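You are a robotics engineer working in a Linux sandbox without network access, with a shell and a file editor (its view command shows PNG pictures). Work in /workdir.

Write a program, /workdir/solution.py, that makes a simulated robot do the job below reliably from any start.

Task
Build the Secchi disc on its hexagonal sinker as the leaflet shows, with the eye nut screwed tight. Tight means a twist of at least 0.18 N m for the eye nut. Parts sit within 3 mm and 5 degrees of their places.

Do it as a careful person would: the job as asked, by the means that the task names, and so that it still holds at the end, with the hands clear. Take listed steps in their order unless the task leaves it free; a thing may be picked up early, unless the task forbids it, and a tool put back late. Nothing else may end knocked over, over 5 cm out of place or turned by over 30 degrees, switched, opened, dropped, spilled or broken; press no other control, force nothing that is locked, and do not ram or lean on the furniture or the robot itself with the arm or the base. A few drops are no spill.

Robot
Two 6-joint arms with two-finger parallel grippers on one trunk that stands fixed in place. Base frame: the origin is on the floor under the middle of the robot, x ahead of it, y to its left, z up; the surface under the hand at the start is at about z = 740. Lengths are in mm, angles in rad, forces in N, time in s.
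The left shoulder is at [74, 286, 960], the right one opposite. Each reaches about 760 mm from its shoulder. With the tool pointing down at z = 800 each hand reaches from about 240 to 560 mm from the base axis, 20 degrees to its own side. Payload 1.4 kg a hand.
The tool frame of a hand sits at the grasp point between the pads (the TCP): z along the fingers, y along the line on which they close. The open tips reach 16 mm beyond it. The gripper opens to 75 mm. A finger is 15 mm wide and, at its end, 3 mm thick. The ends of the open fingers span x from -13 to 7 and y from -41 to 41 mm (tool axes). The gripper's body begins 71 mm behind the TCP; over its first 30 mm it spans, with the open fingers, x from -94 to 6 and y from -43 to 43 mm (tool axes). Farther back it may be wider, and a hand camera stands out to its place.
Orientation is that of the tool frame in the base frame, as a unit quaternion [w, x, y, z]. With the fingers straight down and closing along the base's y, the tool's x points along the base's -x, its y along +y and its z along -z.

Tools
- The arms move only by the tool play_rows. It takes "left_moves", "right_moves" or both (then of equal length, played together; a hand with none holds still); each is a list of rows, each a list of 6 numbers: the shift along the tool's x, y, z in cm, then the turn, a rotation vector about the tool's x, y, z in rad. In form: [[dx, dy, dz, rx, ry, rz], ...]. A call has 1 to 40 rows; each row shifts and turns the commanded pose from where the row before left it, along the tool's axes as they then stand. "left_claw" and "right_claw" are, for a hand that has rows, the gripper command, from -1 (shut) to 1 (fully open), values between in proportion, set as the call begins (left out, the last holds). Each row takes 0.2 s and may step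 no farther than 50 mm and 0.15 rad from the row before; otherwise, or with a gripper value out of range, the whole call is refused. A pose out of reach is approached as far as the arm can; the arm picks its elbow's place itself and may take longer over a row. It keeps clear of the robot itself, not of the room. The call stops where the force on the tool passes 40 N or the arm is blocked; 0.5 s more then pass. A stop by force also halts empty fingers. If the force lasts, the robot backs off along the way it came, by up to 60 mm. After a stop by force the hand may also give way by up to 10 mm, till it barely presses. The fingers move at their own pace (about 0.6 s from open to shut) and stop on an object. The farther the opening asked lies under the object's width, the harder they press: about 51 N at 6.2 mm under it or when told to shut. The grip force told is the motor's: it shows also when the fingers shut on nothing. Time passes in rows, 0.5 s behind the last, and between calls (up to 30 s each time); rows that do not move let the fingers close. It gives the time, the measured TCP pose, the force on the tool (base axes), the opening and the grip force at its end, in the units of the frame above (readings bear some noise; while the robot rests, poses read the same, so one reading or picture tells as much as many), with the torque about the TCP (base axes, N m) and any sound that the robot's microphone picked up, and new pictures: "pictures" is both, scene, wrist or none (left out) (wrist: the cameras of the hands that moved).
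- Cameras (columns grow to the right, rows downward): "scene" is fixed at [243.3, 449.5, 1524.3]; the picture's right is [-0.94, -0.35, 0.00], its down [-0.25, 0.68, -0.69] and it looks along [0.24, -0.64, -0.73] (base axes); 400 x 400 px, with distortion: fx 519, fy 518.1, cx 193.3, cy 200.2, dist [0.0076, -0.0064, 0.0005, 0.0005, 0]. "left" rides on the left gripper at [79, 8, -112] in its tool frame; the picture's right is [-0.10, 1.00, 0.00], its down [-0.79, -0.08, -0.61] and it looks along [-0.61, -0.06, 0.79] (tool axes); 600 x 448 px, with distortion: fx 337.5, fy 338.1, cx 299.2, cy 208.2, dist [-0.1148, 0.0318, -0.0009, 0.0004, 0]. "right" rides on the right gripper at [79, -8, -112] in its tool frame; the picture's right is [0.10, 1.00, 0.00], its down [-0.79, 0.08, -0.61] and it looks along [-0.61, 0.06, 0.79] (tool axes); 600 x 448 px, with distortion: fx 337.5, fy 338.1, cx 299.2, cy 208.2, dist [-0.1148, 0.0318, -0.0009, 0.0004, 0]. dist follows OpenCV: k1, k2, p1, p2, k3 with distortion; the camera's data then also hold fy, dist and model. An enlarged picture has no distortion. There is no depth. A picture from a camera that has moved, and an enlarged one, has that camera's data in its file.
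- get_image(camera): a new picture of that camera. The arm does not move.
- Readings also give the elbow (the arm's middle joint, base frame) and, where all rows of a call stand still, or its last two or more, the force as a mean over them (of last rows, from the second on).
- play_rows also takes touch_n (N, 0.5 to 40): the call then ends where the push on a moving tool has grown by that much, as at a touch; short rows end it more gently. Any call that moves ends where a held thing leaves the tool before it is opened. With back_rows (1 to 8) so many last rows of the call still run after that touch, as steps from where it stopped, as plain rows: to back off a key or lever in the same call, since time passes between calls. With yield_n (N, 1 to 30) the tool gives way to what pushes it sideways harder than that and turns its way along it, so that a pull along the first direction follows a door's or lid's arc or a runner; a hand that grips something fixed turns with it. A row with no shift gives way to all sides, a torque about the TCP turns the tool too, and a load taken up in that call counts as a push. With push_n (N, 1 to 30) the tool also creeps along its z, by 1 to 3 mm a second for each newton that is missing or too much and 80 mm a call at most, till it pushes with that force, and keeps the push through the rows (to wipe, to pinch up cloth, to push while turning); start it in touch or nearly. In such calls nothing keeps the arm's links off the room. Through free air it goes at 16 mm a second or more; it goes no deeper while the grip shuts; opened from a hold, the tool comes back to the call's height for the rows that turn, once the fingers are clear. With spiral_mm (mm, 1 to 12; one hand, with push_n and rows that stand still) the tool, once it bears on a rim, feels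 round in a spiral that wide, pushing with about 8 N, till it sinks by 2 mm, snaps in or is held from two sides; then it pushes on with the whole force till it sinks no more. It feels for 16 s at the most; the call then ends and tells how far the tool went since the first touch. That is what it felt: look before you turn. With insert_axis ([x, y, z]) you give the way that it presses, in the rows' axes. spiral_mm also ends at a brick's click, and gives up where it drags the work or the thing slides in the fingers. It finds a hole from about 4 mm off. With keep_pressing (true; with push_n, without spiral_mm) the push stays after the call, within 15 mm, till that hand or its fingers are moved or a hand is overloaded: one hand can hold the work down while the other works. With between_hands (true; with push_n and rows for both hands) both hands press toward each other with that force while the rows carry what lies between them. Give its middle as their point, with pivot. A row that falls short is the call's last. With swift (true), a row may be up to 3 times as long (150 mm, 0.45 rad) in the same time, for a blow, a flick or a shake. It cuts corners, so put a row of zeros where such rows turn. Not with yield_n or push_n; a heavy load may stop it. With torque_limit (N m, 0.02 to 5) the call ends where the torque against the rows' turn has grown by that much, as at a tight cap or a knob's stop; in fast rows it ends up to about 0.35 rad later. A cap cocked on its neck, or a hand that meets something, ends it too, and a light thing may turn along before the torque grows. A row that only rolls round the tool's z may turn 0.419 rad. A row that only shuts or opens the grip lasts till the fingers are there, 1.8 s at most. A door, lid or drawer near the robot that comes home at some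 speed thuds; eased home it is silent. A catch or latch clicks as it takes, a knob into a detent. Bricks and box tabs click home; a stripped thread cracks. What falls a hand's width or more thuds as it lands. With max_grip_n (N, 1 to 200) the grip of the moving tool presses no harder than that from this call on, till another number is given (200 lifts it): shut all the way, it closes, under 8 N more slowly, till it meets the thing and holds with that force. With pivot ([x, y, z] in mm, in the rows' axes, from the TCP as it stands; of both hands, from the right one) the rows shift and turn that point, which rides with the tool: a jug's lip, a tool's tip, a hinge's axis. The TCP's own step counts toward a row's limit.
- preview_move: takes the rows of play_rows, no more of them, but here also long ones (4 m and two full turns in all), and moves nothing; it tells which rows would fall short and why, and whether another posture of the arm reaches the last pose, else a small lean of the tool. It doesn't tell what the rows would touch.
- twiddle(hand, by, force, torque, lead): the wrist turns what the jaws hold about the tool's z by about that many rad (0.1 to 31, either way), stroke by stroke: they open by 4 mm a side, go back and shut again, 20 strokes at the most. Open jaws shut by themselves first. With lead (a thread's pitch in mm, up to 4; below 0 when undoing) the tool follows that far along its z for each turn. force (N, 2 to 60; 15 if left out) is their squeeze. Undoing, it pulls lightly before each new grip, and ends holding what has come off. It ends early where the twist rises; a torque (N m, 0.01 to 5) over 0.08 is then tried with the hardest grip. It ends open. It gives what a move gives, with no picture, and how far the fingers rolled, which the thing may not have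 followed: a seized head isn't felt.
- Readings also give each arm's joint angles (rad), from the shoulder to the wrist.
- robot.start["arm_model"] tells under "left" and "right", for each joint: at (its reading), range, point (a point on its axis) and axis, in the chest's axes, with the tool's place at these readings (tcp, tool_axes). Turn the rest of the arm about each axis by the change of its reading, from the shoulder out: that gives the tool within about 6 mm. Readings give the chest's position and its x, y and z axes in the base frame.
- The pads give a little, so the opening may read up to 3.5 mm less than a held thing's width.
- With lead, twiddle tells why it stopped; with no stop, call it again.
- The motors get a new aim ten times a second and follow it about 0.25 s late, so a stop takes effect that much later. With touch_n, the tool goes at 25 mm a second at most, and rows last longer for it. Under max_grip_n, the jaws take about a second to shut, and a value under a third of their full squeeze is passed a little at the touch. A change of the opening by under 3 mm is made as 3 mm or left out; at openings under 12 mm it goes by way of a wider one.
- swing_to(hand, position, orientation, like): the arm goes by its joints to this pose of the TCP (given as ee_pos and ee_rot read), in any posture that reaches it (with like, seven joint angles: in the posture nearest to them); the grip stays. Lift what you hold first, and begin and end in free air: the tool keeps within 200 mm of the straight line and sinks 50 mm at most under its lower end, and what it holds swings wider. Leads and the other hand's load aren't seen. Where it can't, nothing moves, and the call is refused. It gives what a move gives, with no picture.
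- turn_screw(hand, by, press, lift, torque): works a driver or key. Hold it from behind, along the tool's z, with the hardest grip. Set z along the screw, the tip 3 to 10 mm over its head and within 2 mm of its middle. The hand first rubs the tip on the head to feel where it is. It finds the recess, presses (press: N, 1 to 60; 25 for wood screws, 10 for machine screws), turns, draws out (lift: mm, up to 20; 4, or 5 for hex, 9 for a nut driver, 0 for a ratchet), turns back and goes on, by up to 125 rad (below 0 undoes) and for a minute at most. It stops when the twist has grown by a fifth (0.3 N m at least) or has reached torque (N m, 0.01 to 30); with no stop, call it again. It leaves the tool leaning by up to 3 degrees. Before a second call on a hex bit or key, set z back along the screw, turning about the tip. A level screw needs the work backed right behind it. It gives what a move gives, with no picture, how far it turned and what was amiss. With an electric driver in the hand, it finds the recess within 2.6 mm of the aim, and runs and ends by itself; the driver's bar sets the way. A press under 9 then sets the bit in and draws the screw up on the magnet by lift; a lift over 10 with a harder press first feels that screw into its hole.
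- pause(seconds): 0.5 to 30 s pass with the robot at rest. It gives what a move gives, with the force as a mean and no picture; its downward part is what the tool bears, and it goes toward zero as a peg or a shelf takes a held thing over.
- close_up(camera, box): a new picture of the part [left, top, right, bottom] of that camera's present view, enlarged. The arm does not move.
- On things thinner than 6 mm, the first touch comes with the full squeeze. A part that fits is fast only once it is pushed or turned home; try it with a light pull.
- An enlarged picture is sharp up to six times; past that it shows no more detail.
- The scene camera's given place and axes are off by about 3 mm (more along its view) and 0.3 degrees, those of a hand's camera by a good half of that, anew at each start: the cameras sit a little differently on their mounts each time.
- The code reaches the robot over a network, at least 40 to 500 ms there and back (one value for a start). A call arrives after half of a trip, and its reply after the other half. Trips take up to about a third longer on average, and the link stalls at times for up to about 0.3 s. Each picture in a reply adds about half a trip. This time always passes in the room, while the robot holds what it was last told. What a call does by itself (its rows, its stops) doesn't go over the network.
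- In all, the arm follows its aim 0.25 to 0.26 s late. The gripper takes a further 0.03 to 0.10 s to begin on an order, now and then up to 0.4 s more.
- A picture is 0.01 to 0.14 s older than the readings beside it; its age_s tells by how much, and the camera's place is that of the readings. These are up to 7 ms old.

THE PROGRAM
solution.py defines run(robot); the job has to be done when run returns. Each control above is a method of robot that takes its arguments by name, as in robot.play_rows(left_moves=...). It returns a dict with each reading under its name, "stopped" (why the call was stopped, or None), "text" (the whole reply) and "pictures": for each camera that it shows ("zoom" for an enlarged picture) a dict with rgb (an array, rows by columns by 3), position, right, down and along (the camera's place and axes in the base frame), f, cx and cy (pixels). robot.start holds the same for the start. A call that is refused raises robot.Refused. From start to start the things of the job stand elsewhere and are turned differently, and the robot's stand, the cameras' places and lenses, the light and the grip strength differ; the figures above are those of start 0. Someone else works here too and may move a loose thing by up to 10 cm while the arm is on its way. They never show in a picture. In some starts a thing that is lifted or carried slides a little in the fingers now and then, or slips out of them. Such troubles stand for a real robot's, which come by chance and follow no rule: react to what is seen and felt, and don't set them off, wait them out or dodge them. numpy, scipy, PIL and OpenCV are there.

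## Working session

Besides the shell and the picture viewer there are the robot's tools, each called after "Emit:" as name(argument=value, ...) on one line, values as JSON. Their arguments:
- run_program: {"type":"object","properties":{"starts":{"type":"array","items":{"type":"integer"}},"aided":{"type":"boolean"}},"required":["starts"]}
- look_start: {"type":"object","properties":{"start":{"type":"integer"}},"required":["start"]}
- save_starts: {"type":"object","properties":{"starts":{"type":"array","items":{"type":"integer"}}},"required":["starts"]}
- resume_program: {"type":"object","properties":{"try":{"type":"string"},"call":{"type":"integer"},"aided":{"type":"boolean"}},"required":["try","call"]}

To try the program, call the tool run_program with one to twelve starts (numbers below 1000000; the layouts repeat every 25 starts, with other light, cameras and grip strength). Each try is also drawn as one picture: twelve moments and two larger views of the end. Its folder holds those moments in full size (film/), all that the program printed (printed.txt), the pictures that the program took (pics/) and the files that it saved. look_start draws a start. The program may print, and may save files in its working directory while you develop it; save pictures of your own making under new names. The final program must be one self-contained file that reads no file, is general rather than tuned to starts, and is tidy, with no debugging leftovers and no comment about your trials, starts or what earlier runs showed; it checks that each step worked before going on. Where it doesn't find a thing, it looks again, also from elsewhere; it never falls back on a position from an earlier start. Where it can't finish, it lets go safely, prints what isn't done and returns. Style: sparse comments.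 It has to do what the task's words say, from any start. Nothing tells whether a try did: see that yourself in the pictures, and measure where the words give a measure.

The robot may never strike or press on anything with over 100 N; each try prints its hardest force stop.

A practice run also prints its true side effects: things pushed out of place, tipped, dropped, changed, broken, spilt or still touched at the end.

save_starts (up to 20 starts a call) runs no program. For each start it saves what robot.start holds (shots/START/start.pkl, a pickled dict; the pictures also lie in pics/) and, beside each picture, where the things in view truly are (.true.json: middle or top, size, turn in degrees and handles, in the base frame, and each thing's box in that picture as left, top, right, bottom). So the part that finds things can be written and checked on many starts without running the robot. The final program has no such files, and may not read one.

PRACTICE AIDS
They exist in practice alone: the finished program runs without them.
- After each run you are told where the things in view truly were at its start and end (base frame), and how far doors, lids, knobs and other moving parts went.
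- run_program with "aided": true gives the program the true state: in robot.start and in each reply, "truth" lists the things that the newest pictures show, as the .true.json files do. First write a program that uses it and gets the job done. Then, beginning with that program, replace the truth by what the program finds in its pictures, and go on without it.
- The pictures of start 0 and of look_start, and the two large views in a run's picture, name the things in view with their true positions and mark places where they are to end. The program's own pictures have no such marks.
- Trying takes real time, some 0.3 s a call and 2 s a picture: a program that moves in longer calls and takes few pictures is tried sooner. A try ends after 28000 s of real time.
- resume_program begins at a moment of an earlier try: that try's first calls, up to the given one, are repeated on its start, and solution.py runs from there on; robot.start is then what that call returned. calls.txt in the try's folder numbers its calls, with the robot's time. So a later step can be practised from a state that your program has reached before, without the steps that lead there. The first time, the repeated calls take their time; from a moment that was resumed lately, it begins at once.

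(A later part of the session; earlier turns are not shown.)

```bash
cd /workdir; cat dev/parts.py dev/arm.py
```

```text
class Part:
    """A part with its pose (R, t), which rides with the hand that holds it; t is None while it isn't found."""
    hand, pose, rest_tilts = None, (np.eye(3), None), (0.0,)

    @property
    def R(self):
        return self.pose[0] if self.hand is None else self.hand.R @ self.pose[0]

    @property
    def t(self):
        return self.pose[1] if self.hand is None else self.hand.p + self.hand.R @ self.pose[1]

    def put(self, R, t, hand=None):
        self.hand, self.pose = hand, (R, t) if hand is None else (hand.R.T @ R, (t - hand.p) @ hand.R)

    def lose(self):
        self.put(np.eye(3), None)

    def sole(self):
        """The mouth of its hole, whose axis is the part's z."""
        return self.t - self.foot * self.R[:, 2]

    def distance(self, P):
        return self.depth((P - self.t) @ self.R)

    def outline(self):
        return self.skin @ self.R.T + self.t

    def grasps(self, plain):
        """Axes (y: closing, z: up), middle, depth of the finger corners under it, and width of each grasp."""
        return [(self.R @ rz(a), self.t, self.bite, self.width) for a in np.radians(np.arange(0, 360, 10))]


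class Ring(Part):
    def __init__(self, name, r, height, cue, force):
        self.name, self.r, self.height, self.cue, self.force = name, r, height, cue, force
        self.foot, self.width, self.bite, self.size = height / 2, 2 * r, height / 2 - 1.2, r + 2
        self.skin = drum(r, -self.foot, self.foot)

    def edges(self, eye):
        top = self.foot if eye[2] > 0 else -self.foot
        return np.concatenate([cylinder(eye, self.r, -self.foot, self.foot, 48, self.cue), circle(HOLE_R, top, 12)])

    def depth(self, P):
        return column_depth(P, self.r, -self.foot, self.foot)

    def rests(self, X):
        """The ways that it may lie at X, a point on the surface under it."""
        poses = [(np.eye(3), X + self.foot * UP)]
        if X[2] < 1 and -8 < off_board(X) < self.r + 8:
            poses += [(rot(0.38 * e), np.r_[X[:2], 1.5]) for e in compass(8) @ rz(np.pi / 8)]
        return poses

    def signs(self, view):
        r, g, b = np.moveaxis(view.smooth + 8, -1, 0)
        return (g < 0.56 * r) & (b > 0.62 * g) if self.cue is RED else (b < 0.55 * g) & (g < 1.05 * r) & (g > 0.5 * r)


class Disc(Part):
    name, r, plate, hub, height, foot, force = 'disc', 100.0, 5.0, 14.0, 20.0, 12.5, 200
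    width, bite, size = 2 * hub, 5.0, 105.0
    face = plate - foot
    skin = np.concatenate([drum(r, -foot, face, 40), drum(r / 2, -foot, face), drum(hub, -foot, height - foot)])

    def edges(self, eye):
        out = [cylinder(eye, self.r, -self.foot, self.face, 90, creases=False), cylinder(eye, self.hub, self.face, self.height - self.foot, 24)]
        for i in range(4 if eye[2] > self.face + 15 else 0):
            A = rz(i * np.pi / 2)
            out.append(line(A @ [22, 0, self.face], A @ [self.r, 0, self.face], 10, A @ [0, (-1) ** i, 0], DARK))
        return np.concatenate(out)

    def depth(self, P):
        return np.minimum(column_depth(P, self.r, -self.foot, self.face), column_depth(P, self.hub, -self.foot, self.height - self.foot))

    def crossing(self, eye, D):
        """How many times D lies from the eye to the disc's face, infinite where the ray misses it."""
        eye, D = (eye - self.t) @ self.R, D @ self.R
        k = (self.face - 2 - eye[2]) / np.where(np.abs(D[..., 2]) < 1e-9, 1e-9, D[..., 2])
        hit = eye + k[..., None] * D
        return np.where((k > 0) & (np.hypot(hit[..., 0], hit[..., 1]) < self.r + 3), k, np.inf)

    def signs(self, view):
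        return view.smooth.max(2) < 0.38 * np.percentile(view.smooth[..., 1], 90)


class Nut(Part):
    """The origin is the middle of its eye, which lies in its x-z plane."""
    name, boss, boss_h, foot, eye_r, wire, force = 'eye nut', 12.0, 12.8, 31.0, 13.8, 3.95, 30
    width, bite, size, height = 2 * (eye_r + wire), 6.0, 34.0, foot + eye_r + wire
    rest_tilts = (1.815, 0.0)
    skin = np.concatenate([drum(boss, -foot, boss_h - foot), drum(eye_r + wire - 1, 1 - wire, wire - 1)[:, [0, 2, 1]]])

    def edges(self, eye):
        e = compass(40)[:, [0, 2, 1]]
        C, T = self.eye_r * e, np.cross([0, 1, 0], e)
        out = np.cross(T, eye - C)
        out /= np.linalg.norm(out, axis=1)[:, None]
        E = np.concatenate([edge_rows(C + self.wire * out, T, -out), edge_rows(C - self.wire * out, T, out),
                            cylinder(eye, self.boss, -self.foot, self.boss_h - self.foot, 40)])
        toward = eye - E[:, :3]
        toward /= np.linalg.norm(toward, axis=1)[:, None]
        return E[self.depth(E[:, None, :3] + np.arange(0, 42, 2.0)[:, None] * toward[:, None]).min(1) > -0.75]

    def depth(self, P):
        wire = np.hypot(np.hypot(P[..., 0], P[..., 2]) - self.eye_r, P[..., 1]) - self.wire
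        return np.minimum(wire, column_depth(P, self.boss, -self.foot, self.boss_h + 1.4 - self.foot))

    def rests(self, X):
        poses = [(rz(a) @ rx(self.rest_tilts[0]), X + rz(a) @ [0, -9, 7.3]) for a in np.radians(np.arange(0, 360, 10))]
        return poses + [(rz(a), X + self.foot * UP) for a in np.radians(np.arange(0, 180, 20))]

    def signs(self, view):
        grey = np.log(view.smooth.mean(2) + 25)
        return np.hypot(cv2.Sobel(grey, cv2.CV_32F, 1, 0), cv2.Sobel(grey, cv2.CV_32F, 0, 1)) > 0.42

    def grasps(self, plain):
        """Across the eye, so that the boss can swing down; unless `plain`, also aslant and end to end."""
        holds = [(self.R @ ry(a)[:, 0], self.t, self.width) for a in ((0,) if plain else (0, -0.3, 0.3, -0.6, 0.6))]
        if not plain and abs(self.R[2, 2]) < 0.5:
            holds.append((unit(self.R[:, 2] * [1, 1, 0]), self.t - 8 * self.R[:, 2] * [1, 1, 0], self.height + 1))
        out = []
        for y, middle, width in holds:
            z = unit(UP - y * y[2])
            out += [(np.stack([np.cross(s * y, z), s * y, z], 1), middle, self.bite, width) for s in (-1, 1)]
        return out


# What the motors don't tell: joint offsets, tilt and height of the arm's foot, give under weight, play in the first joint,
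# link lengths, the hand's seat on the wrist, four errors that pass as the arm moves, and the board's place and turn.
ERROR_SIZE = np.r_[0.002, 0.025, 0.025, 0.04, 0.05, 0.03, 0.012, 0.012, 6, 0.002, 0.004, 0.012, 0.012, 0.0007,
                   1.5, 1.5, 0.004, 0.004, 0.004, 1.5, 1.5, 1.5, 0.0015, 0.6, 0.6, 0.5, 30, 30, 0.06]
BOARD = slice(26, 29)
PLAY = 0.0017
VIEW_NOISE = np.array([0.002, 0.002, 0.002, 0.2, 0.2, 0.2])
STILL = [0.0] * 6


def true_pose(side, q, play, error):
    """The tool's pose in the board's axes."""
    p, R, points, axes = forward(side, q)
    centres = ((points[1] + points[2]) / 2, (points[2] + points[3]) / 2, points[4], p - 30 * R[:, 0] - 95 * R[:, 2])
    moments = np.array([1.2, 1.0, 0.85, 0.65])[:, None] * centres
    q = q + error[:6]
    q[0] += error[22] - play * (PLAY + error[13])
    for j in range(1, 5):
        arm = moments[j - 1:].sum(0) - (3.7, 2.5, 1.5, 0.65)[j - 1] * points[j]
        q[j] += error[8 + j] * 0.00981 * (axes[j, 1] * arm[0] - axes[j, 0] * arm[1])
    p, R, points, _ = forward(side, q)
    p = p + error[14] * (points[2] - points[1]) / UPPER + error[15] * (points[3] - points[2]) / FORE + R @ error[19:22]
    tilt, (x, y, turn) = rot([error[6], error[7], 0]), error[BOARD]
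    p = points[0] + tilt @ (p - points[0]) + error[23:26] - [x, y, BOARD_TOP - error[8]]
    return rz(-turn) @ p, rz(-turn) @ tilt @ R @ rot(error[16:19])


class Arm:
    """One arm. Its poses are true ones: what the motors read, corrected by what its camera has seen."""

    def __init__(self, robot, name):
        self.robot, self.name, self.side = robot, name, 1 if name == 'left' else -1
        self.error, self.cov = np.zeros(len(ERROR_SIZE)), np.diag(ERROR_SIZE ** 2)
        self.q, self.play, self.mount, self.views = None, 0.0, np.zeros(3), 0
        self.note(robot.start)
        self.aim, self.home = self.read, inverse(self.side, np.array([250, 430 * self.side, 980.0]), DOWN)[0]

    def note(self, reply):
        w, x, y, z = reply[self.name + '_ee_rot']
        self.read = np.array(reply[self.name + '_ee_pos'], float), Rot.from_quat([x, y, z, w]).as_matrix()
        q = inverse(self.side, *self.read)[0]
        joints = np.delete(reply[self.name + '_joint angles'], 2)
        if np.abs(q - joints).max() > 0.02:
            q = joints
        if self.q is not None:
            keep = np.ones(len(ERROR_SIZE))
            keep[22], keep[23:26] = np.exp(-abs(q[0] - self.q[0]) / 0.01), np.exp(-np.linalg.norm(q - self.q) / 0.8)
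            self.error = self.error * keep
            self.cov = self.cov * np.outer(keep, keep) + np.diag((1 - keep ** 2) * ERROR_SIZE ** 2)
            self.play = self.play_at(q)
        self.q, self.reply = q, reply
        self.gap = float(reply[self.name + '_finger_gap'])
        self.force = np.array(reply[self.name + '_force'], float)
        self.p, self.R = true_pose(self.side, self.q, self.play, self.error)

    def play_at(self, q):
        return float(np.clip(self.play + (q[0] - self.q[0]) / PLAY, -1, 1))

    def to_base(self, p, R):
        x, y, turn = self.error[BOARD]
        return rz(turn) @ p + [x, y, BOARD_TOP], rz(turn) @ R

    def reading_for(self, p, R, rounds=4):
        """The pose that the motors read when the hand truly stands at (p, R)."""
        rp, rR = p, R = self.to_base(p, R)
        for _ in range(rounds):
            q = inverse(self.side, rp, rR)[0]
            fp, fR = forward(self.side, q)[:2]
            tp, tR = self.to_base(*true_pose(self.side, q, self.play_at(q), self.error))
            rp, rR = p + fp - tp, R @ tR.T @ fR
        return rp, rR

    def send(self, aims, step=25.0, turn=0.1, gap=None, rest=0, **options):
        """Plays straight lines through these motor poses; returns why it was stopped, if it was."""
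        rows, (p0, R0) = [], self.aim
        for p, R in aims:
            v = rotvec(R0.T @ R)
            n = int(max(1, np.ceil(np.linalg.norm(p - p0) / step), np.ceil(np.linalg.norm(v) / turn)))
            rows += [np.r_[(p - p0) @ R0 @ rot(v * i / n) / (10 * n), v / n].tolist() for i in range(n)]
            p0, R0 = p, R
        rows += [STILL] * rest
        if gap is not None:
            options[self.name + '_claw'] = float(np.clip(gap / 37.5 - 1, -1, 1))
        for i in range(0, len(rows), 40):
            self.note(self.robot.play_rows(**{self.name + '_moves': rows[i:i + 40]}, **options))
            if self.reply['stopped']:
                self.aim = self.read
                return self.reply['stopped']
        astray = np.linalg.norm(p0 - self.read[0]) > 30 or np.linalg.norm(rotvec(R0.T @ self.read[1])) > 0.15
        self.aim = self.read if astray else (p0, R0)
        return None

    def go(self, p, R=None, **options):
        return self.send([self.reading_for(p, self.R if R is None else R)], **options)

    def swing(self, stops, **options):
        """Goes through these joint angles, each joint at an even pace."""
        aims, q0 = [], inverse(self.side, *self.aim)[0]
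        for q in stops:
            n = int(np.ceil(np.abs(q - q0).max() / 0.06)) + 1
            aims += [forward(self.side, q0 + (q - q0) * (i + 1) / n)[:2] for i in range(n)]
            q0 = q
        return self.send(aims, step=45, turn=0.14, **options)

    def joints_for(self, p, R):
        return inverse(self.side, *self.reading_for(p, R))[0]

    def nudge(self, p, R, gain=1.0, **options):
        """Moves by what the hand lacks of (p, R), so that sag and friction are made up for."""
        rp, rR = self.reading_for(p, R)
        shift, turn = gain * (rp - self.read[0]), np.min(gain) * rotvec(rR @ self.read[1].T)
        return self.send([(self.aim[0] + shift, rot(turn) @ self.aim[1])], **options)

    def settle(self, p, R, across=0.7, height=1.5, tries=12, point=(0, 0, 0)):
        """Nudges until a point of the tool is this close to its place."""
        for _ in range(tries):
            miss = p + R @ point - self.p - self.R @ point
            if np.hypot(miss[0], miss[1]) < across and abs(miss[2]) < height:
                return True
            if self.nudge(p, R, 0.75, step=8):
                return False
        return False

    def lower(self, p, R):
        """Comes down on a pose in shrinking steps."""
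        for _ in range(10):
            above = self.p[2] - p[2]
            if above < 2.5:
                break
            if self.nudge(p + max(0.4 * above, above - 12) * UP, R, (0.7, 0.7, 1), step=5):
                return True
        return False

    def turn_about(self, X, angle):
        """Turns the commanded pose about the upright through X."""
        p, R = self.reading_for(X + rz(angle) @ (self.p - X), rz(angle) @ self.R)
        return self.send([(self.aim[0] + p - self.read[0], R @ self.read[1].T @ self.aim[1])], rest=2)

    def slack(self):
        return self.p, self.R

    def bearing(self, X):
        """The heading from the arm's foot to X."""
        x, y, _ = self.to_base(np.asarray(X, float), DOWN)[0] - [60, 300 * self.side, 0]
        return np.arctan2(y, x) - self.error[BOARD][2]

    def grip(self, gap, force=200):
        return self.send([], gap=gap, rest=2, max_grip_n=force)

    def adopt(self, pic):
        """Gives a picture of this hand's camera the hand's true pose, and masks the hand in it."""
        view = View(pic)
        p, R = self.read
        view.R, view.t = self.R @ R.T @ view.R, self.p + self.R @ ((view.t - p) @ R + self.mount)
        for hull in hand_hulls(self.gap):
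            view.hide(hull @ self.R.T + self.p, 2)
        return view

    def look(self):
        return self.robot.get_image(camera=self.name)['pictures'][self.name]

    def zoom(self, X, radius):
        """An enlarged picture of the ball round X."""
        return enlarge(self.robot, self.name, self.lens, (X - self.p) @ self.R, radius)

    def find_mount(self, pic):
        """Measures where the camera sits by the fingers that it sees."""
        self.mount = np.zeros(3)
        view = self.adopt(pic)
        view.R, view.t = self.R.T @ view.R, (view.t - self.p) @ self.R
        view.hidden[:] = 0
        fit = Fit([view], lambda eye: finger_edges(self.gap), np.eye(3), np.zeros(3), [1e-5] * 3 + [1.5] * 3, (4, 3, 2, 1, 1))
        if fit.support > 0.45:
            self.mount = -fit.t
        view.t = view.t + self.mount
        self.lens = view
        return fit.support

    def doubt(self, origin):
        """How the world seems to turn about `origin` and shift for each error, and the covariance of that."""
        A = np.zeros((6, len(ERROR_SIZE)))
        for i, h in enumerate(0.02 * ERROR_SIZE):
            p, R = true_pose(self.side, self.q, self.play, self.error + h * np.eye(len(ERROR_SIZE))[i])
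            back = self.R @ R.T
            A[:, i] = np.r_[rotvec(back), back @ (origin - p) + self.p - origin] / h
        S = A @ self.cov @ A.T
        return A, S + np.diag(VIEW_NOISE ** 2 + 0.002 * np.diag(S))

    def learn(self, A, S, fit):
        K = self.cov @ A.T @ np.linalg.inv(S)
        self.cov = self.cov - K @ (S - fit.cov) @ K.T
        self.correct(self.error + K @ fit.x)
        self.views += 1

    def correct(self, error):
        self.error = error
        self.p, self.R = true_pose(self.side, self.q, self.play, error)

    def assume_board(self, place):
        """Takes this for the board's rough place and turn."""
        self.cov[BOARD, BOARD] += np.diag(ERROR_SIZE[BOARD] ** 2) * (self.views > 0)
        self.correct(np.r_[self.error[:BOARD.start], place])


def enlarge(robot, camera, wide, X, radius):
    u, v = wide.project(X)
    half = np.clip(radius * wide.scale(X) / wide.h, 1 / 12, 1 / 2) * np.array([wide.w, wide.h])
    centre = np.clip([u, v], half, [wide.w, wide.h] - half)
    box = [int(round(k)) for k in np.r_[centre - half, centre + half]]
    return robot.close_up(camera=camera, box=box)['pictures']['zoom']
```

```bash
cd /workdir; cat dev/bench.py dev/plan.py
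```

```text
COVERED = 135.0  # a part nearer to the stud than this can't be taken once the disc is on
SURE, GOOD = 0.6, 0.75  # shares of a shape that lie on edges
TIGHT = 0.5  # N m as read, which takes in the joints' friction


def green_votes(view, step):
    """Rays on a grid over the picture, each with +1 where it meets green and -1 elsewhere."""
    v, u = np.mgrid[3:view.h:step, 3:view.w:step].reshape(2, -1)
    r, g, _ = view.smooth[v, u].T
    rays = view.rays(np.stack([u, v], 1))
    keep = (view.hidden[v, u] == 0) & (rays[:, 2] < -0.2)
    return rays[keep], np.where(g - r > 0.17 * (g + 15), 1.0, -1.0)[keep]


class Bench:
    """What is where: the loose parts, and the stack on the sinker."""

    def __init__(self):
        self.cushions = [Ring('cushion', 16.0, 8.0, RED, 20) for _ in range(2)]
        self.disc, self.collar, self.nut = Disc(), Ring('collar', 14.0, 9.0, YELLOW, 30), Nut()
        self.disc.put(np.eye(3), STAND_AT + (STAND_H + Disc.foot) * UP)
        self.parts = [self.disc, *self.cushions, self.collar, self.nut]
        self.stack = []

    @property
    def held(self):
        return next((part for part in self.parts if part.hand is not None), None)

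    def top(self):
        return HEX_H + sum(part.height for part in self.stack if part is not self.nut)

    def loose(self):
        return [part for part in self.parts if part not in self.stack and part is not self.held]

    def room(self, P, but=None):
        """The distance from these points to all but the table and the board."""
        others = [part.distance(P) for part in self.parts if part.t is not None and part not in (but, self.held)]
        return np.min([fixture_depth(P)] + others, 0)

    def landmarks(self, eye):
        E, disc = np.concatenate([board_edges(eye), sinker_edges(eye), stud_edges(eye, self.top())]), self.disc
        if self.nut in self.stack:
            E = E[E[:, 2] < self.top()]
        if disc.t is None:
            return E
        E = E[disc.crossing(eye, E[:, :3] - eye) > 1]
        return E if disc is self.held else np.concatenate([E, moved(disc.edges((eye - disc.t) @ disc.R), disc.R, disc.t)])

    def green_depth(self, eye, rays):
        """How far inside the board's open green each ray lands."""
        def level(z):
            return eye + rays * ((z - eye[..., 2:]) / np.minimum(rays[..., 2:], -1e-3))
        depth = np.minimum(-off_board(level(-2)), np.linalg.norm(level(9)[..., :2], axis=-1) - 38)
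        if self.disc.t is None:
            return depth
        return np.minimum(depth, np.linalg.norm((level(self.disc.t[2] + Disc.face) - self.disc.t)[..., :2], axis=-1) - Disc.r)

    def guess_board(self, arm, pic):
        """Lays the board on the green in a picture, wherever and however turned that is."""
        view = arm.adopt(pic)
        rays, vote = green_votes(view, 14)
        if (vote > 0).sum() < 25:
            return False
        hits = view.t - rays[vote > 0] * (view.t[2] / rays[vote > 0, 2:])
        shifts = np.median(hits, 0) + np.mgrid[-240:241:20, -240:241:20, 0:1].reshape(3, -1).T
        found = []
        for turn in np.radians(np.arange(-80, 81, 8)):
            merit = np.tanh(self.green_depth(((view.t - shifts) @ rz(turn))[:, None], rays @ rz(turn)) / 15) @ vote
            found.append((merit.max(), turn, *shifts[merit.argmax()]))
        _, turn, *shift = max(found)
        arm.assume_board(np.r_[arm.to_base(np.array(shift), np.eye(3))[0][:2], arm.error[BOARD][2] + turn])
        return True

    def rough_fit(self, view, S):
        """The turn and shift, of covariance S, that lay the board on the green in a picture."""
        rays, vote = green_votes(view, 7)
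        L = np.linalg.cholesky(S)

        def cost(z, soft):
            x = L @ z
            R = rot(x[:3])
            return z @ z - 0.25 * soft ** -0.5 * vote @ np.tanh(self.green_depth((view.t - x[3:]) @ R, rays @ R) / soft)
        z = np.zeros(6)
        for soft in (15, 4):
            z = minimize(cost, z, args=(soft,), method='L-BFGS-B', options=dict(eps=1e-3, maxiter=40)).x
        return L @ z

    def calibrate(self, arm, pic):
        """Corrects the arm's pose by the board's edges in a picture of its camera; tells if they were found."""
        view = self.view(arm, pic)
        A, S = arm.doubt(np.zeros(3))
        start, reaches = None, (4, 3, 2, 1.5, 1)
        if np.sqrt(np.diag(S))[3:].max() > 4:
            start, reaches = self.rough_fit(view, S), (9, 7, 5, 4, 3, 2, 1.5, 1)
        fit = Fit([view], self.landmarks, np.eye(3), np.zeros(3), S, reaches, start)
        log('cal', arm.name, np.degrees(fit.x[:3]), fit.x[3:], np.sqrt(np.diag(S))[3:], round(fit.support, 2), fit.count)  # dbg
        if fit.support < 0.4 or fit.count < 40:
            return False
        arm.learn(A, S, fit)
        return True

    def view(self, arm, pic):
        view = arm.adopt(pic)
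        if self.held is not None:
            view.hide(self.held.outline(), 4)
        return view

    def signs(self, view, part):
        """Where the picture looks like this part, apart from what other things account for."""
        signs = part.signs(view).astype(np.uint8)
        known = [drum(SOCKET_R + 2, -1, SOCKET_H), drum(HEX_R + 2, 0, HEX_H + 1), drum(STUD_R + 2, 0, STUD_H + 2)]
        known += [other.outline() for other in self.parts if other.t is not None and other not in (part, self.disc)]
        if part is self.nut:
            known.append(drum(STAND_R + 3, 0, PIN_H) + STAND_AT)
            if self.disc.t is not None:
                known.append(drum(Disc.hub + 2, Disc.face, Disc.height - Disc.foot) @ self.disc.R.T + self.disc.t)
            E = self.landmarks(view.t)
            for P, T in zip(E[:, :3], E[:, 3:6]):
                if view.sees(P, -20):
                    ends = np.rint(view.project([P - 22 * T, P + 22 * T])).astype(int)
                    cv2.line(signs, tuple(ends[0]), tuple(ends[1]), 0, int(5 + 5 * view.scale(P)))
        for X in known:
            view.hide(X, 3, signs, 0)
        return signs * (cv2.dilate(view.hidden, np.ones((7, 7))) == 0)

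    def surface(self, view, uv, lift):
        """The point of the disc, board or table under what is seen at uv, `lift` mm above it."""
        ray = view.rays(uv)
        k = np.inf if self.disc.t is None or self.disc is self.held else self.disc.crossing(view.t - lift * UP, ray)
        if k < np.inf:
            return view.t + k * ray - (lift - 2) * UP
        X = view.on_level(uv, lift)
        return view.on_level(uv, lift + (TABLE if off_board(X) > 0 else 0)) - lift * UP

    def spots(self, view, part):
        """The likeliest pixels of a part in a picture."""
        grid = np.mgrid[-330:LEAFLET_X - 6:2, -520:460:2, 4:5][..., 0].transpose(1, 2, 0)
        uv = view.project(grid)
        level = sample(self.signs(view, part).astype(np.float32), uv) * view.sees(grid)
        level = cv2.GaussianBlur(level, (0, 0), part.size / 5)
        peaks = np.argwhere((level == cv2.dilate(level, np.ones((21, 21)))) & (level > 0.1))
        return [uv[i, j] for i, j in sorted(peaks, key=lambda ij: -level[tuple(ij)])[:3]]

    def gone(self, view, part):
        """Whether the picture shows a part's place without the part."""
        X = part.t + 0.7 * (part.outline() - part.t)
        if not view.sees(X).all():
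            return False
        inside = np.zeros_like(view.hidden)
        view.hide(X, 0, inside)
        return part.signs(view)[inside > 0].mean() < 0.08

    def cover(self, view, part, X):
        """Masks what stands between the camera and a part at X."""
        disc = self.disc
        if part is not disc and disc.t is not None and (X - disc.t) @ disc.R[:, 2] < Disc.face - 3:
            view.hide(disc.outline(), 2)
        if np.linalg.norm(view.t[:2] - X[:2]) > np.linalg.norm(view.t[:2]) + 20:
            for hull in (drum(SOCKET_R - 2, 0, SOCKET_H), drum(HEX_R, 0, HEX_H), drum(STUD_R, 0, STUD_H)):
                view.hide(hull)
        return view

    def identify(self, view, part, X):
        """Looks for a part round the point X of the surface; gives the best fit, if any."""
        fits = []
        for _, R, t, uv in search(view, part.edges, part.rests(X), 16)[:4]:
            fits.append(Fit([view], part.edges, R, view.on_level(uv, t[2]), [0.1, 0.1, 0.1, 3, 3, 2.5], (3, 2, 1.5, 1, 0.7)))
        return max(fits, key=lambda fit: fit.support, default=None)


HOVER = 45.0
LEANS = (0.0, 0.2, 0.35, 0.5, 0.63, 0.75)
Grasp = namedtuple('Grasp', 'merit arm p R width gap')


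def tipped(R, axis, tilt=0.0):
    """The tool's axes R, turned as little as it takes to give `axis` of the tool this tilt from upright."""
    a = R @ axis
    return rot(unit(np.cross(a, UP) + [1e-9, 0, 0]) * (np.arccos(np.clip(a[2], -1, 1)) - tilt)) @ R


def heading(R):
    return np.arctan2(-R[0, 1], R[1, 1])


def lean_of(up):
    """The lean at which this direction of the tool points up."""
    return np.arctan2(-up[0], -up[2])


class Planner:
    """Chooses poses and paths that the arms reach and that keep clear of what is on the bench."""

    def __init__(self, bench):
        self.bench = bench

    def ease(self, arm, p, R):
        """How much reach the arm has to spare at a pose, in about mm; below 0 it is out of reach."""
        base_p, base_R = arm.to_base(p, R)
        q, spare = inverse(arm.side, base_p, base_R)
        camera = base_p + base_R @ CAMERA_AT
        if spare < -25 or abs(q[5]) > 2.15 or (camera[2] < 1000 and camera[0] < 205):
            return -25.0
        q, spare = inverse(arm.side, *arm.reading_for(p, R, 2))
        return min(spare - 10, 250 * (np.minimum(q - Q_LOW, Q_HIGH - q).min() - 0.06), 50.0)

    def clearance(self, p, R, gap, part=None):
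        """The hand's distance from all things, but for the fingers' from the floor and from `part`, which comes second."""
        balls = hand_balls(round(gap))
        P, r = balls[:, :3] @ R.T + p, balls[:, 3]
        near = floor_depth(P) - r
        if part is not None and part.hand is None:
            near = np.minimum(near, part.distance(P) - r)
        return min((self.bench.room(P, part) - r).min(), near[r > 0].min()), near[r == 0].min()

    def freedom(self, arm, p, R):
        """The distance of a hand and its load from all things."""
        free, part = min(self.clearance(p, R, arm.gap)), self.bench.held
        if part is not None:
            Rh, th = part.pose
            P = (part.skin @ Rh.T + th) @ R.T + p
            if part is self.bench.nut:
                P = np.r_[P, [p + R @ th - part.size * UP]]
            free = min(free, self.bench.room(P).min(), floor_depth(P).min())
        return free

    def route(self, arm, p, R):
        """The joint angles at the corners of the lowest clear way to a pose."""
        def joints(p, R):
            return np.clip(arm.joints_for(p, R), Q_LOW + 0.03, Q_HIGH - 0.03)
        goal, routes = joints(p, R), []
        enough = min(14, self.freedom(arm, arm.p, arm.R) - 1, self.freedom(arm, p, R) - 1)
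        low = min(arm.p[2], p[2])
        for level in low + np.array([0, 25, 50, 80, 115, 150, 200]):
            stops = [joints(np.r_[arm.p[:2], level], arm.R)] if level > arm.p[2] + 5 else []
            stops += [joints(np.r_[p[:2], level], R), goal] if level > p[2] + 5 else [goal]
            free = np.inf
            for a, b in zip([arm.q] + stops, stops):
                for k in np.linspace(0, 1, int(np.abs(b - a).max() / 0.035) + 2)[1:]:
                    free = min(free, self.freedom(arm, *true_pose(arm.side, a + k * (b - a), 0, arm.error)))
            routes.append((free, stops))
            if free >= enough:
                break
        return max(routes, key=lambda route: route[0])

    def vantage(self, arm, X, swerve=0.0, distance=330.0):
        """A pose from which the hand's camera sees X past the finger tips."""
        for far in (distance, 0.8 * distance):
            for lean in (-0.1, 0.05, 0.2, 0.35, 0.5, 0.7):
                R = tool_rot(arm.bearing(X) + swerve, lean)
                p = X - R @ (CAMERA_AT + far * unit([-0.42, 0, 0.9]))
                if self.ease(arm, p, R) > 12 and self.freedom(arm, p, R) > 25:
                    return p, R
        return None

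    def grasp(self, arms, part, onward, plain=False):
        """The best grasp of a part; `onward` rates what can be done with it afterwards."""
        options = []
        for G, middle, bite, width in part.grasps(plain):
            for lean in LEANS:
                R = G @ tool_rot(0, lean)
                p = middle + G @ [-6 * (1 - lean / 0.785), 0, -bite] - R @ FINGER_CORNER
                eases = {arm: min(self.ease(arm, p + h * UP, R) for h in (0, HOVER)) for arm in arms}
                if max(eases.values()) < 0:
                    continue
                for gap in (width + 14, width + 8):
                    lift = max(0.0, 0.8 - min(self.clearance(p, R, gap, part)[1], self.clearance(p, R, width)[1] if part.hand else 9))
                    p_up = p + lift * UP
                    clear = min(self.clearance(p_up + h * UP, R, g, part)[0] for h, g in ((0, gap), (0, width), (10, gap), (25, gap)))
                    for arm, ease in eases.items():
                        if lift < 3 and clear > 1 and ease >= 0:
                            merit = (2 * min(clear, 8) + 0.3 * ease - 8 * abs(lean - 0.5) - 3 * lift + 0.8 * (gap - width)
                                     - 3 * abs(wrap(heading(R) - arm.bearing(p))) - min(2.0, 8 * np.linalg.norm(rotvec(R @ arm.R.T))))
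                            options.append(Grasp(merit, arm, p_up, R, width, gap))
                    if clear > 8:
                        break
        best = None
        for g in sorted(options, key=lambda g: -g.merit)[:60]:
            if best is not None and g.merit <= best.merit:
                break
            merit = g.merit + onward(g.arm, g.R, (g.R.T @ part.R, (part.t - g.p) @ g.R), g.gap)
            if merit > (-np.inf if best is None else best.merit):
                best = g._replace(merit=merit)
        return best

    def at_stud(self, arm, part, R, hold, gap):
        """The best tool axes for threading a part that is held like this, with their merit (0 at best)."""
        Rh, th = hold
        sole, level = th - part.foot * Rh[:, 2], tipped(R, Rh[:, 2])
        if part is self.bench.disc:
            spin = -np.arctan2(*(level @ Rh)[1::-1, 0])
            turns = [(spin + a, 0.0) for a in (0, np.pi)]
        else:
            turns = [(arm.bearing(np.zeros(3)) - heading(level) + a, 3 * abs(a)) for a in (0, -0.3, 0.3, -0.6, 0.6, -0.9, 0.9)]
        best = -np.inf, None
        for turn, cost in turns:
            if -cost > best[0]:
                R = rz(turn) @ level
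                places = [z * UP - R @ sole for z in (STUD_H + 16, self.bench.top())]
                ease = min(self.ease(arm, p, R) for p in places)
                clear = self.clearance(places[1] + 10 * UP, R, gap, part)[0] + 0 if ease >= 0 else 0
                merit = 0.3 * (ease - 50) + min(clear - 8, 0) - cost
                if ease >= 0 and clear > 3 and merit > best[0]:
                    best = merit, R
        return best

    def spot(self, arm, part):
        """A pose that lays the held part on a free place where the disc won't cover it."""
        Rh, th = part.pose
        grid = np.mgrid[-190:61:25, -330:161:25, 0:1].reshape(3, -1).T.astype(float)
        grid[off_board(grid) > 0, 2] = TABLE
        space = np.minimum(self.bench.room(grid + 10 * UP), np.abs(off_board(grid)) + 15) - min(part.size, 34)
        keep = (space > 20) & (np.linalg.norm(grid[:, :2], axis=1) > COVERED + 25)
        costs = 0.03 * np.linalg.norm(grid - part.t, axis=1) - 0.2 * np.minimum(space, 50)
        best = -np.inf, None
        for tilt in part.rest_tilts:
            level = tipped(arm.R, Rh[:, 2], tilt)
            for cost, X in sorted(zip(costs[keep], grid[keep]), key=lambda item: item[0]):
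                if 15 - cost < best[0]:
                    break
                ahead = heading(level) if tilt == 0 else np.arctan2(*(level @ Rh)[1::-1, 2])
                for turn in (0, np.pi):
                    R = rz(arm.bearing(X) - ahead + turn) @ level
                    lowest = min(((part.skin @ Rh.T + th) @ R[2]).min(), (hand_balls(round(arm.gap))[:20, :3] @ R[2]).min())
                    p = np.r_[X[:2] - (R @ th)[:2], X[2] + 1.0 - lowest]
                    ease = min(self.ease(arm, p + h * UP, R) for h in (0, HOVER))
                    if ease >= 0 and 0.3 * ease - cost > best[0] and self.clearance(p, R, arm.gap + 14)[0] > 6:
                        best = 0.3 * ease - cost, (p, R)
            if best[1] is not None:
                break
        return best[1]

    def in_air(self, arm, part, lean):
        """A free pose of this lean, near and low."""
        grid = np.mgrid[-240:41:35, -330:331:55, 70:191:30].reshape(3, -1).T.astype(float)
        for X in sorted(grid, key=lambda X: np.linalg.norm(X - part.t) + 2 * X[2]):
            R = tool_rot(arm.bearing(X), lean)
            p = X - R @ part.pose[1]
            if self.ease(arm, p, R) > 5 and self.freedom(arm, p, R) > 25:
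                return p, R
        return None

    def sweep(self, arm, eye):
        """The merit, lean and first and last heading of the longest stroke round the stud."""
        best = 0.0, 0.5, 0.0, 0.0
        for lean in (0.45, 0.55, 0.65, 0.75, 0.85):
            ends = []
            for way in (1, -1):
                yaw = arm.bearing(eye)
                for _ in range(13):
                    p, R = wrench_pose(eye, yaw + 0.09 * way, lean)
                    if self.ease(arm, p, R) < 8 or self.clearance(p, R, 54, self.bench.nut)[0] < 8:
                        break
                    yaw += 0.09 * way
                ends.append(yaw)
            merit = ends[0] - ends[1] - 0.8 * abs(lean - 0.5)
            if merit > best[0]:
                best = merit, lean, *ends
        return best


def wrench_pose(eye, yaw, lean):
    """The pose whose pads lie on the faces of the nut's eye, above its boss."""
    R = tool_rot(yaw, lean)
    return eye + rz(yaw) @ [-4 * (1 - lean / 0.785), 0, -11.5] - R @ FINGER_CORNER, R
```

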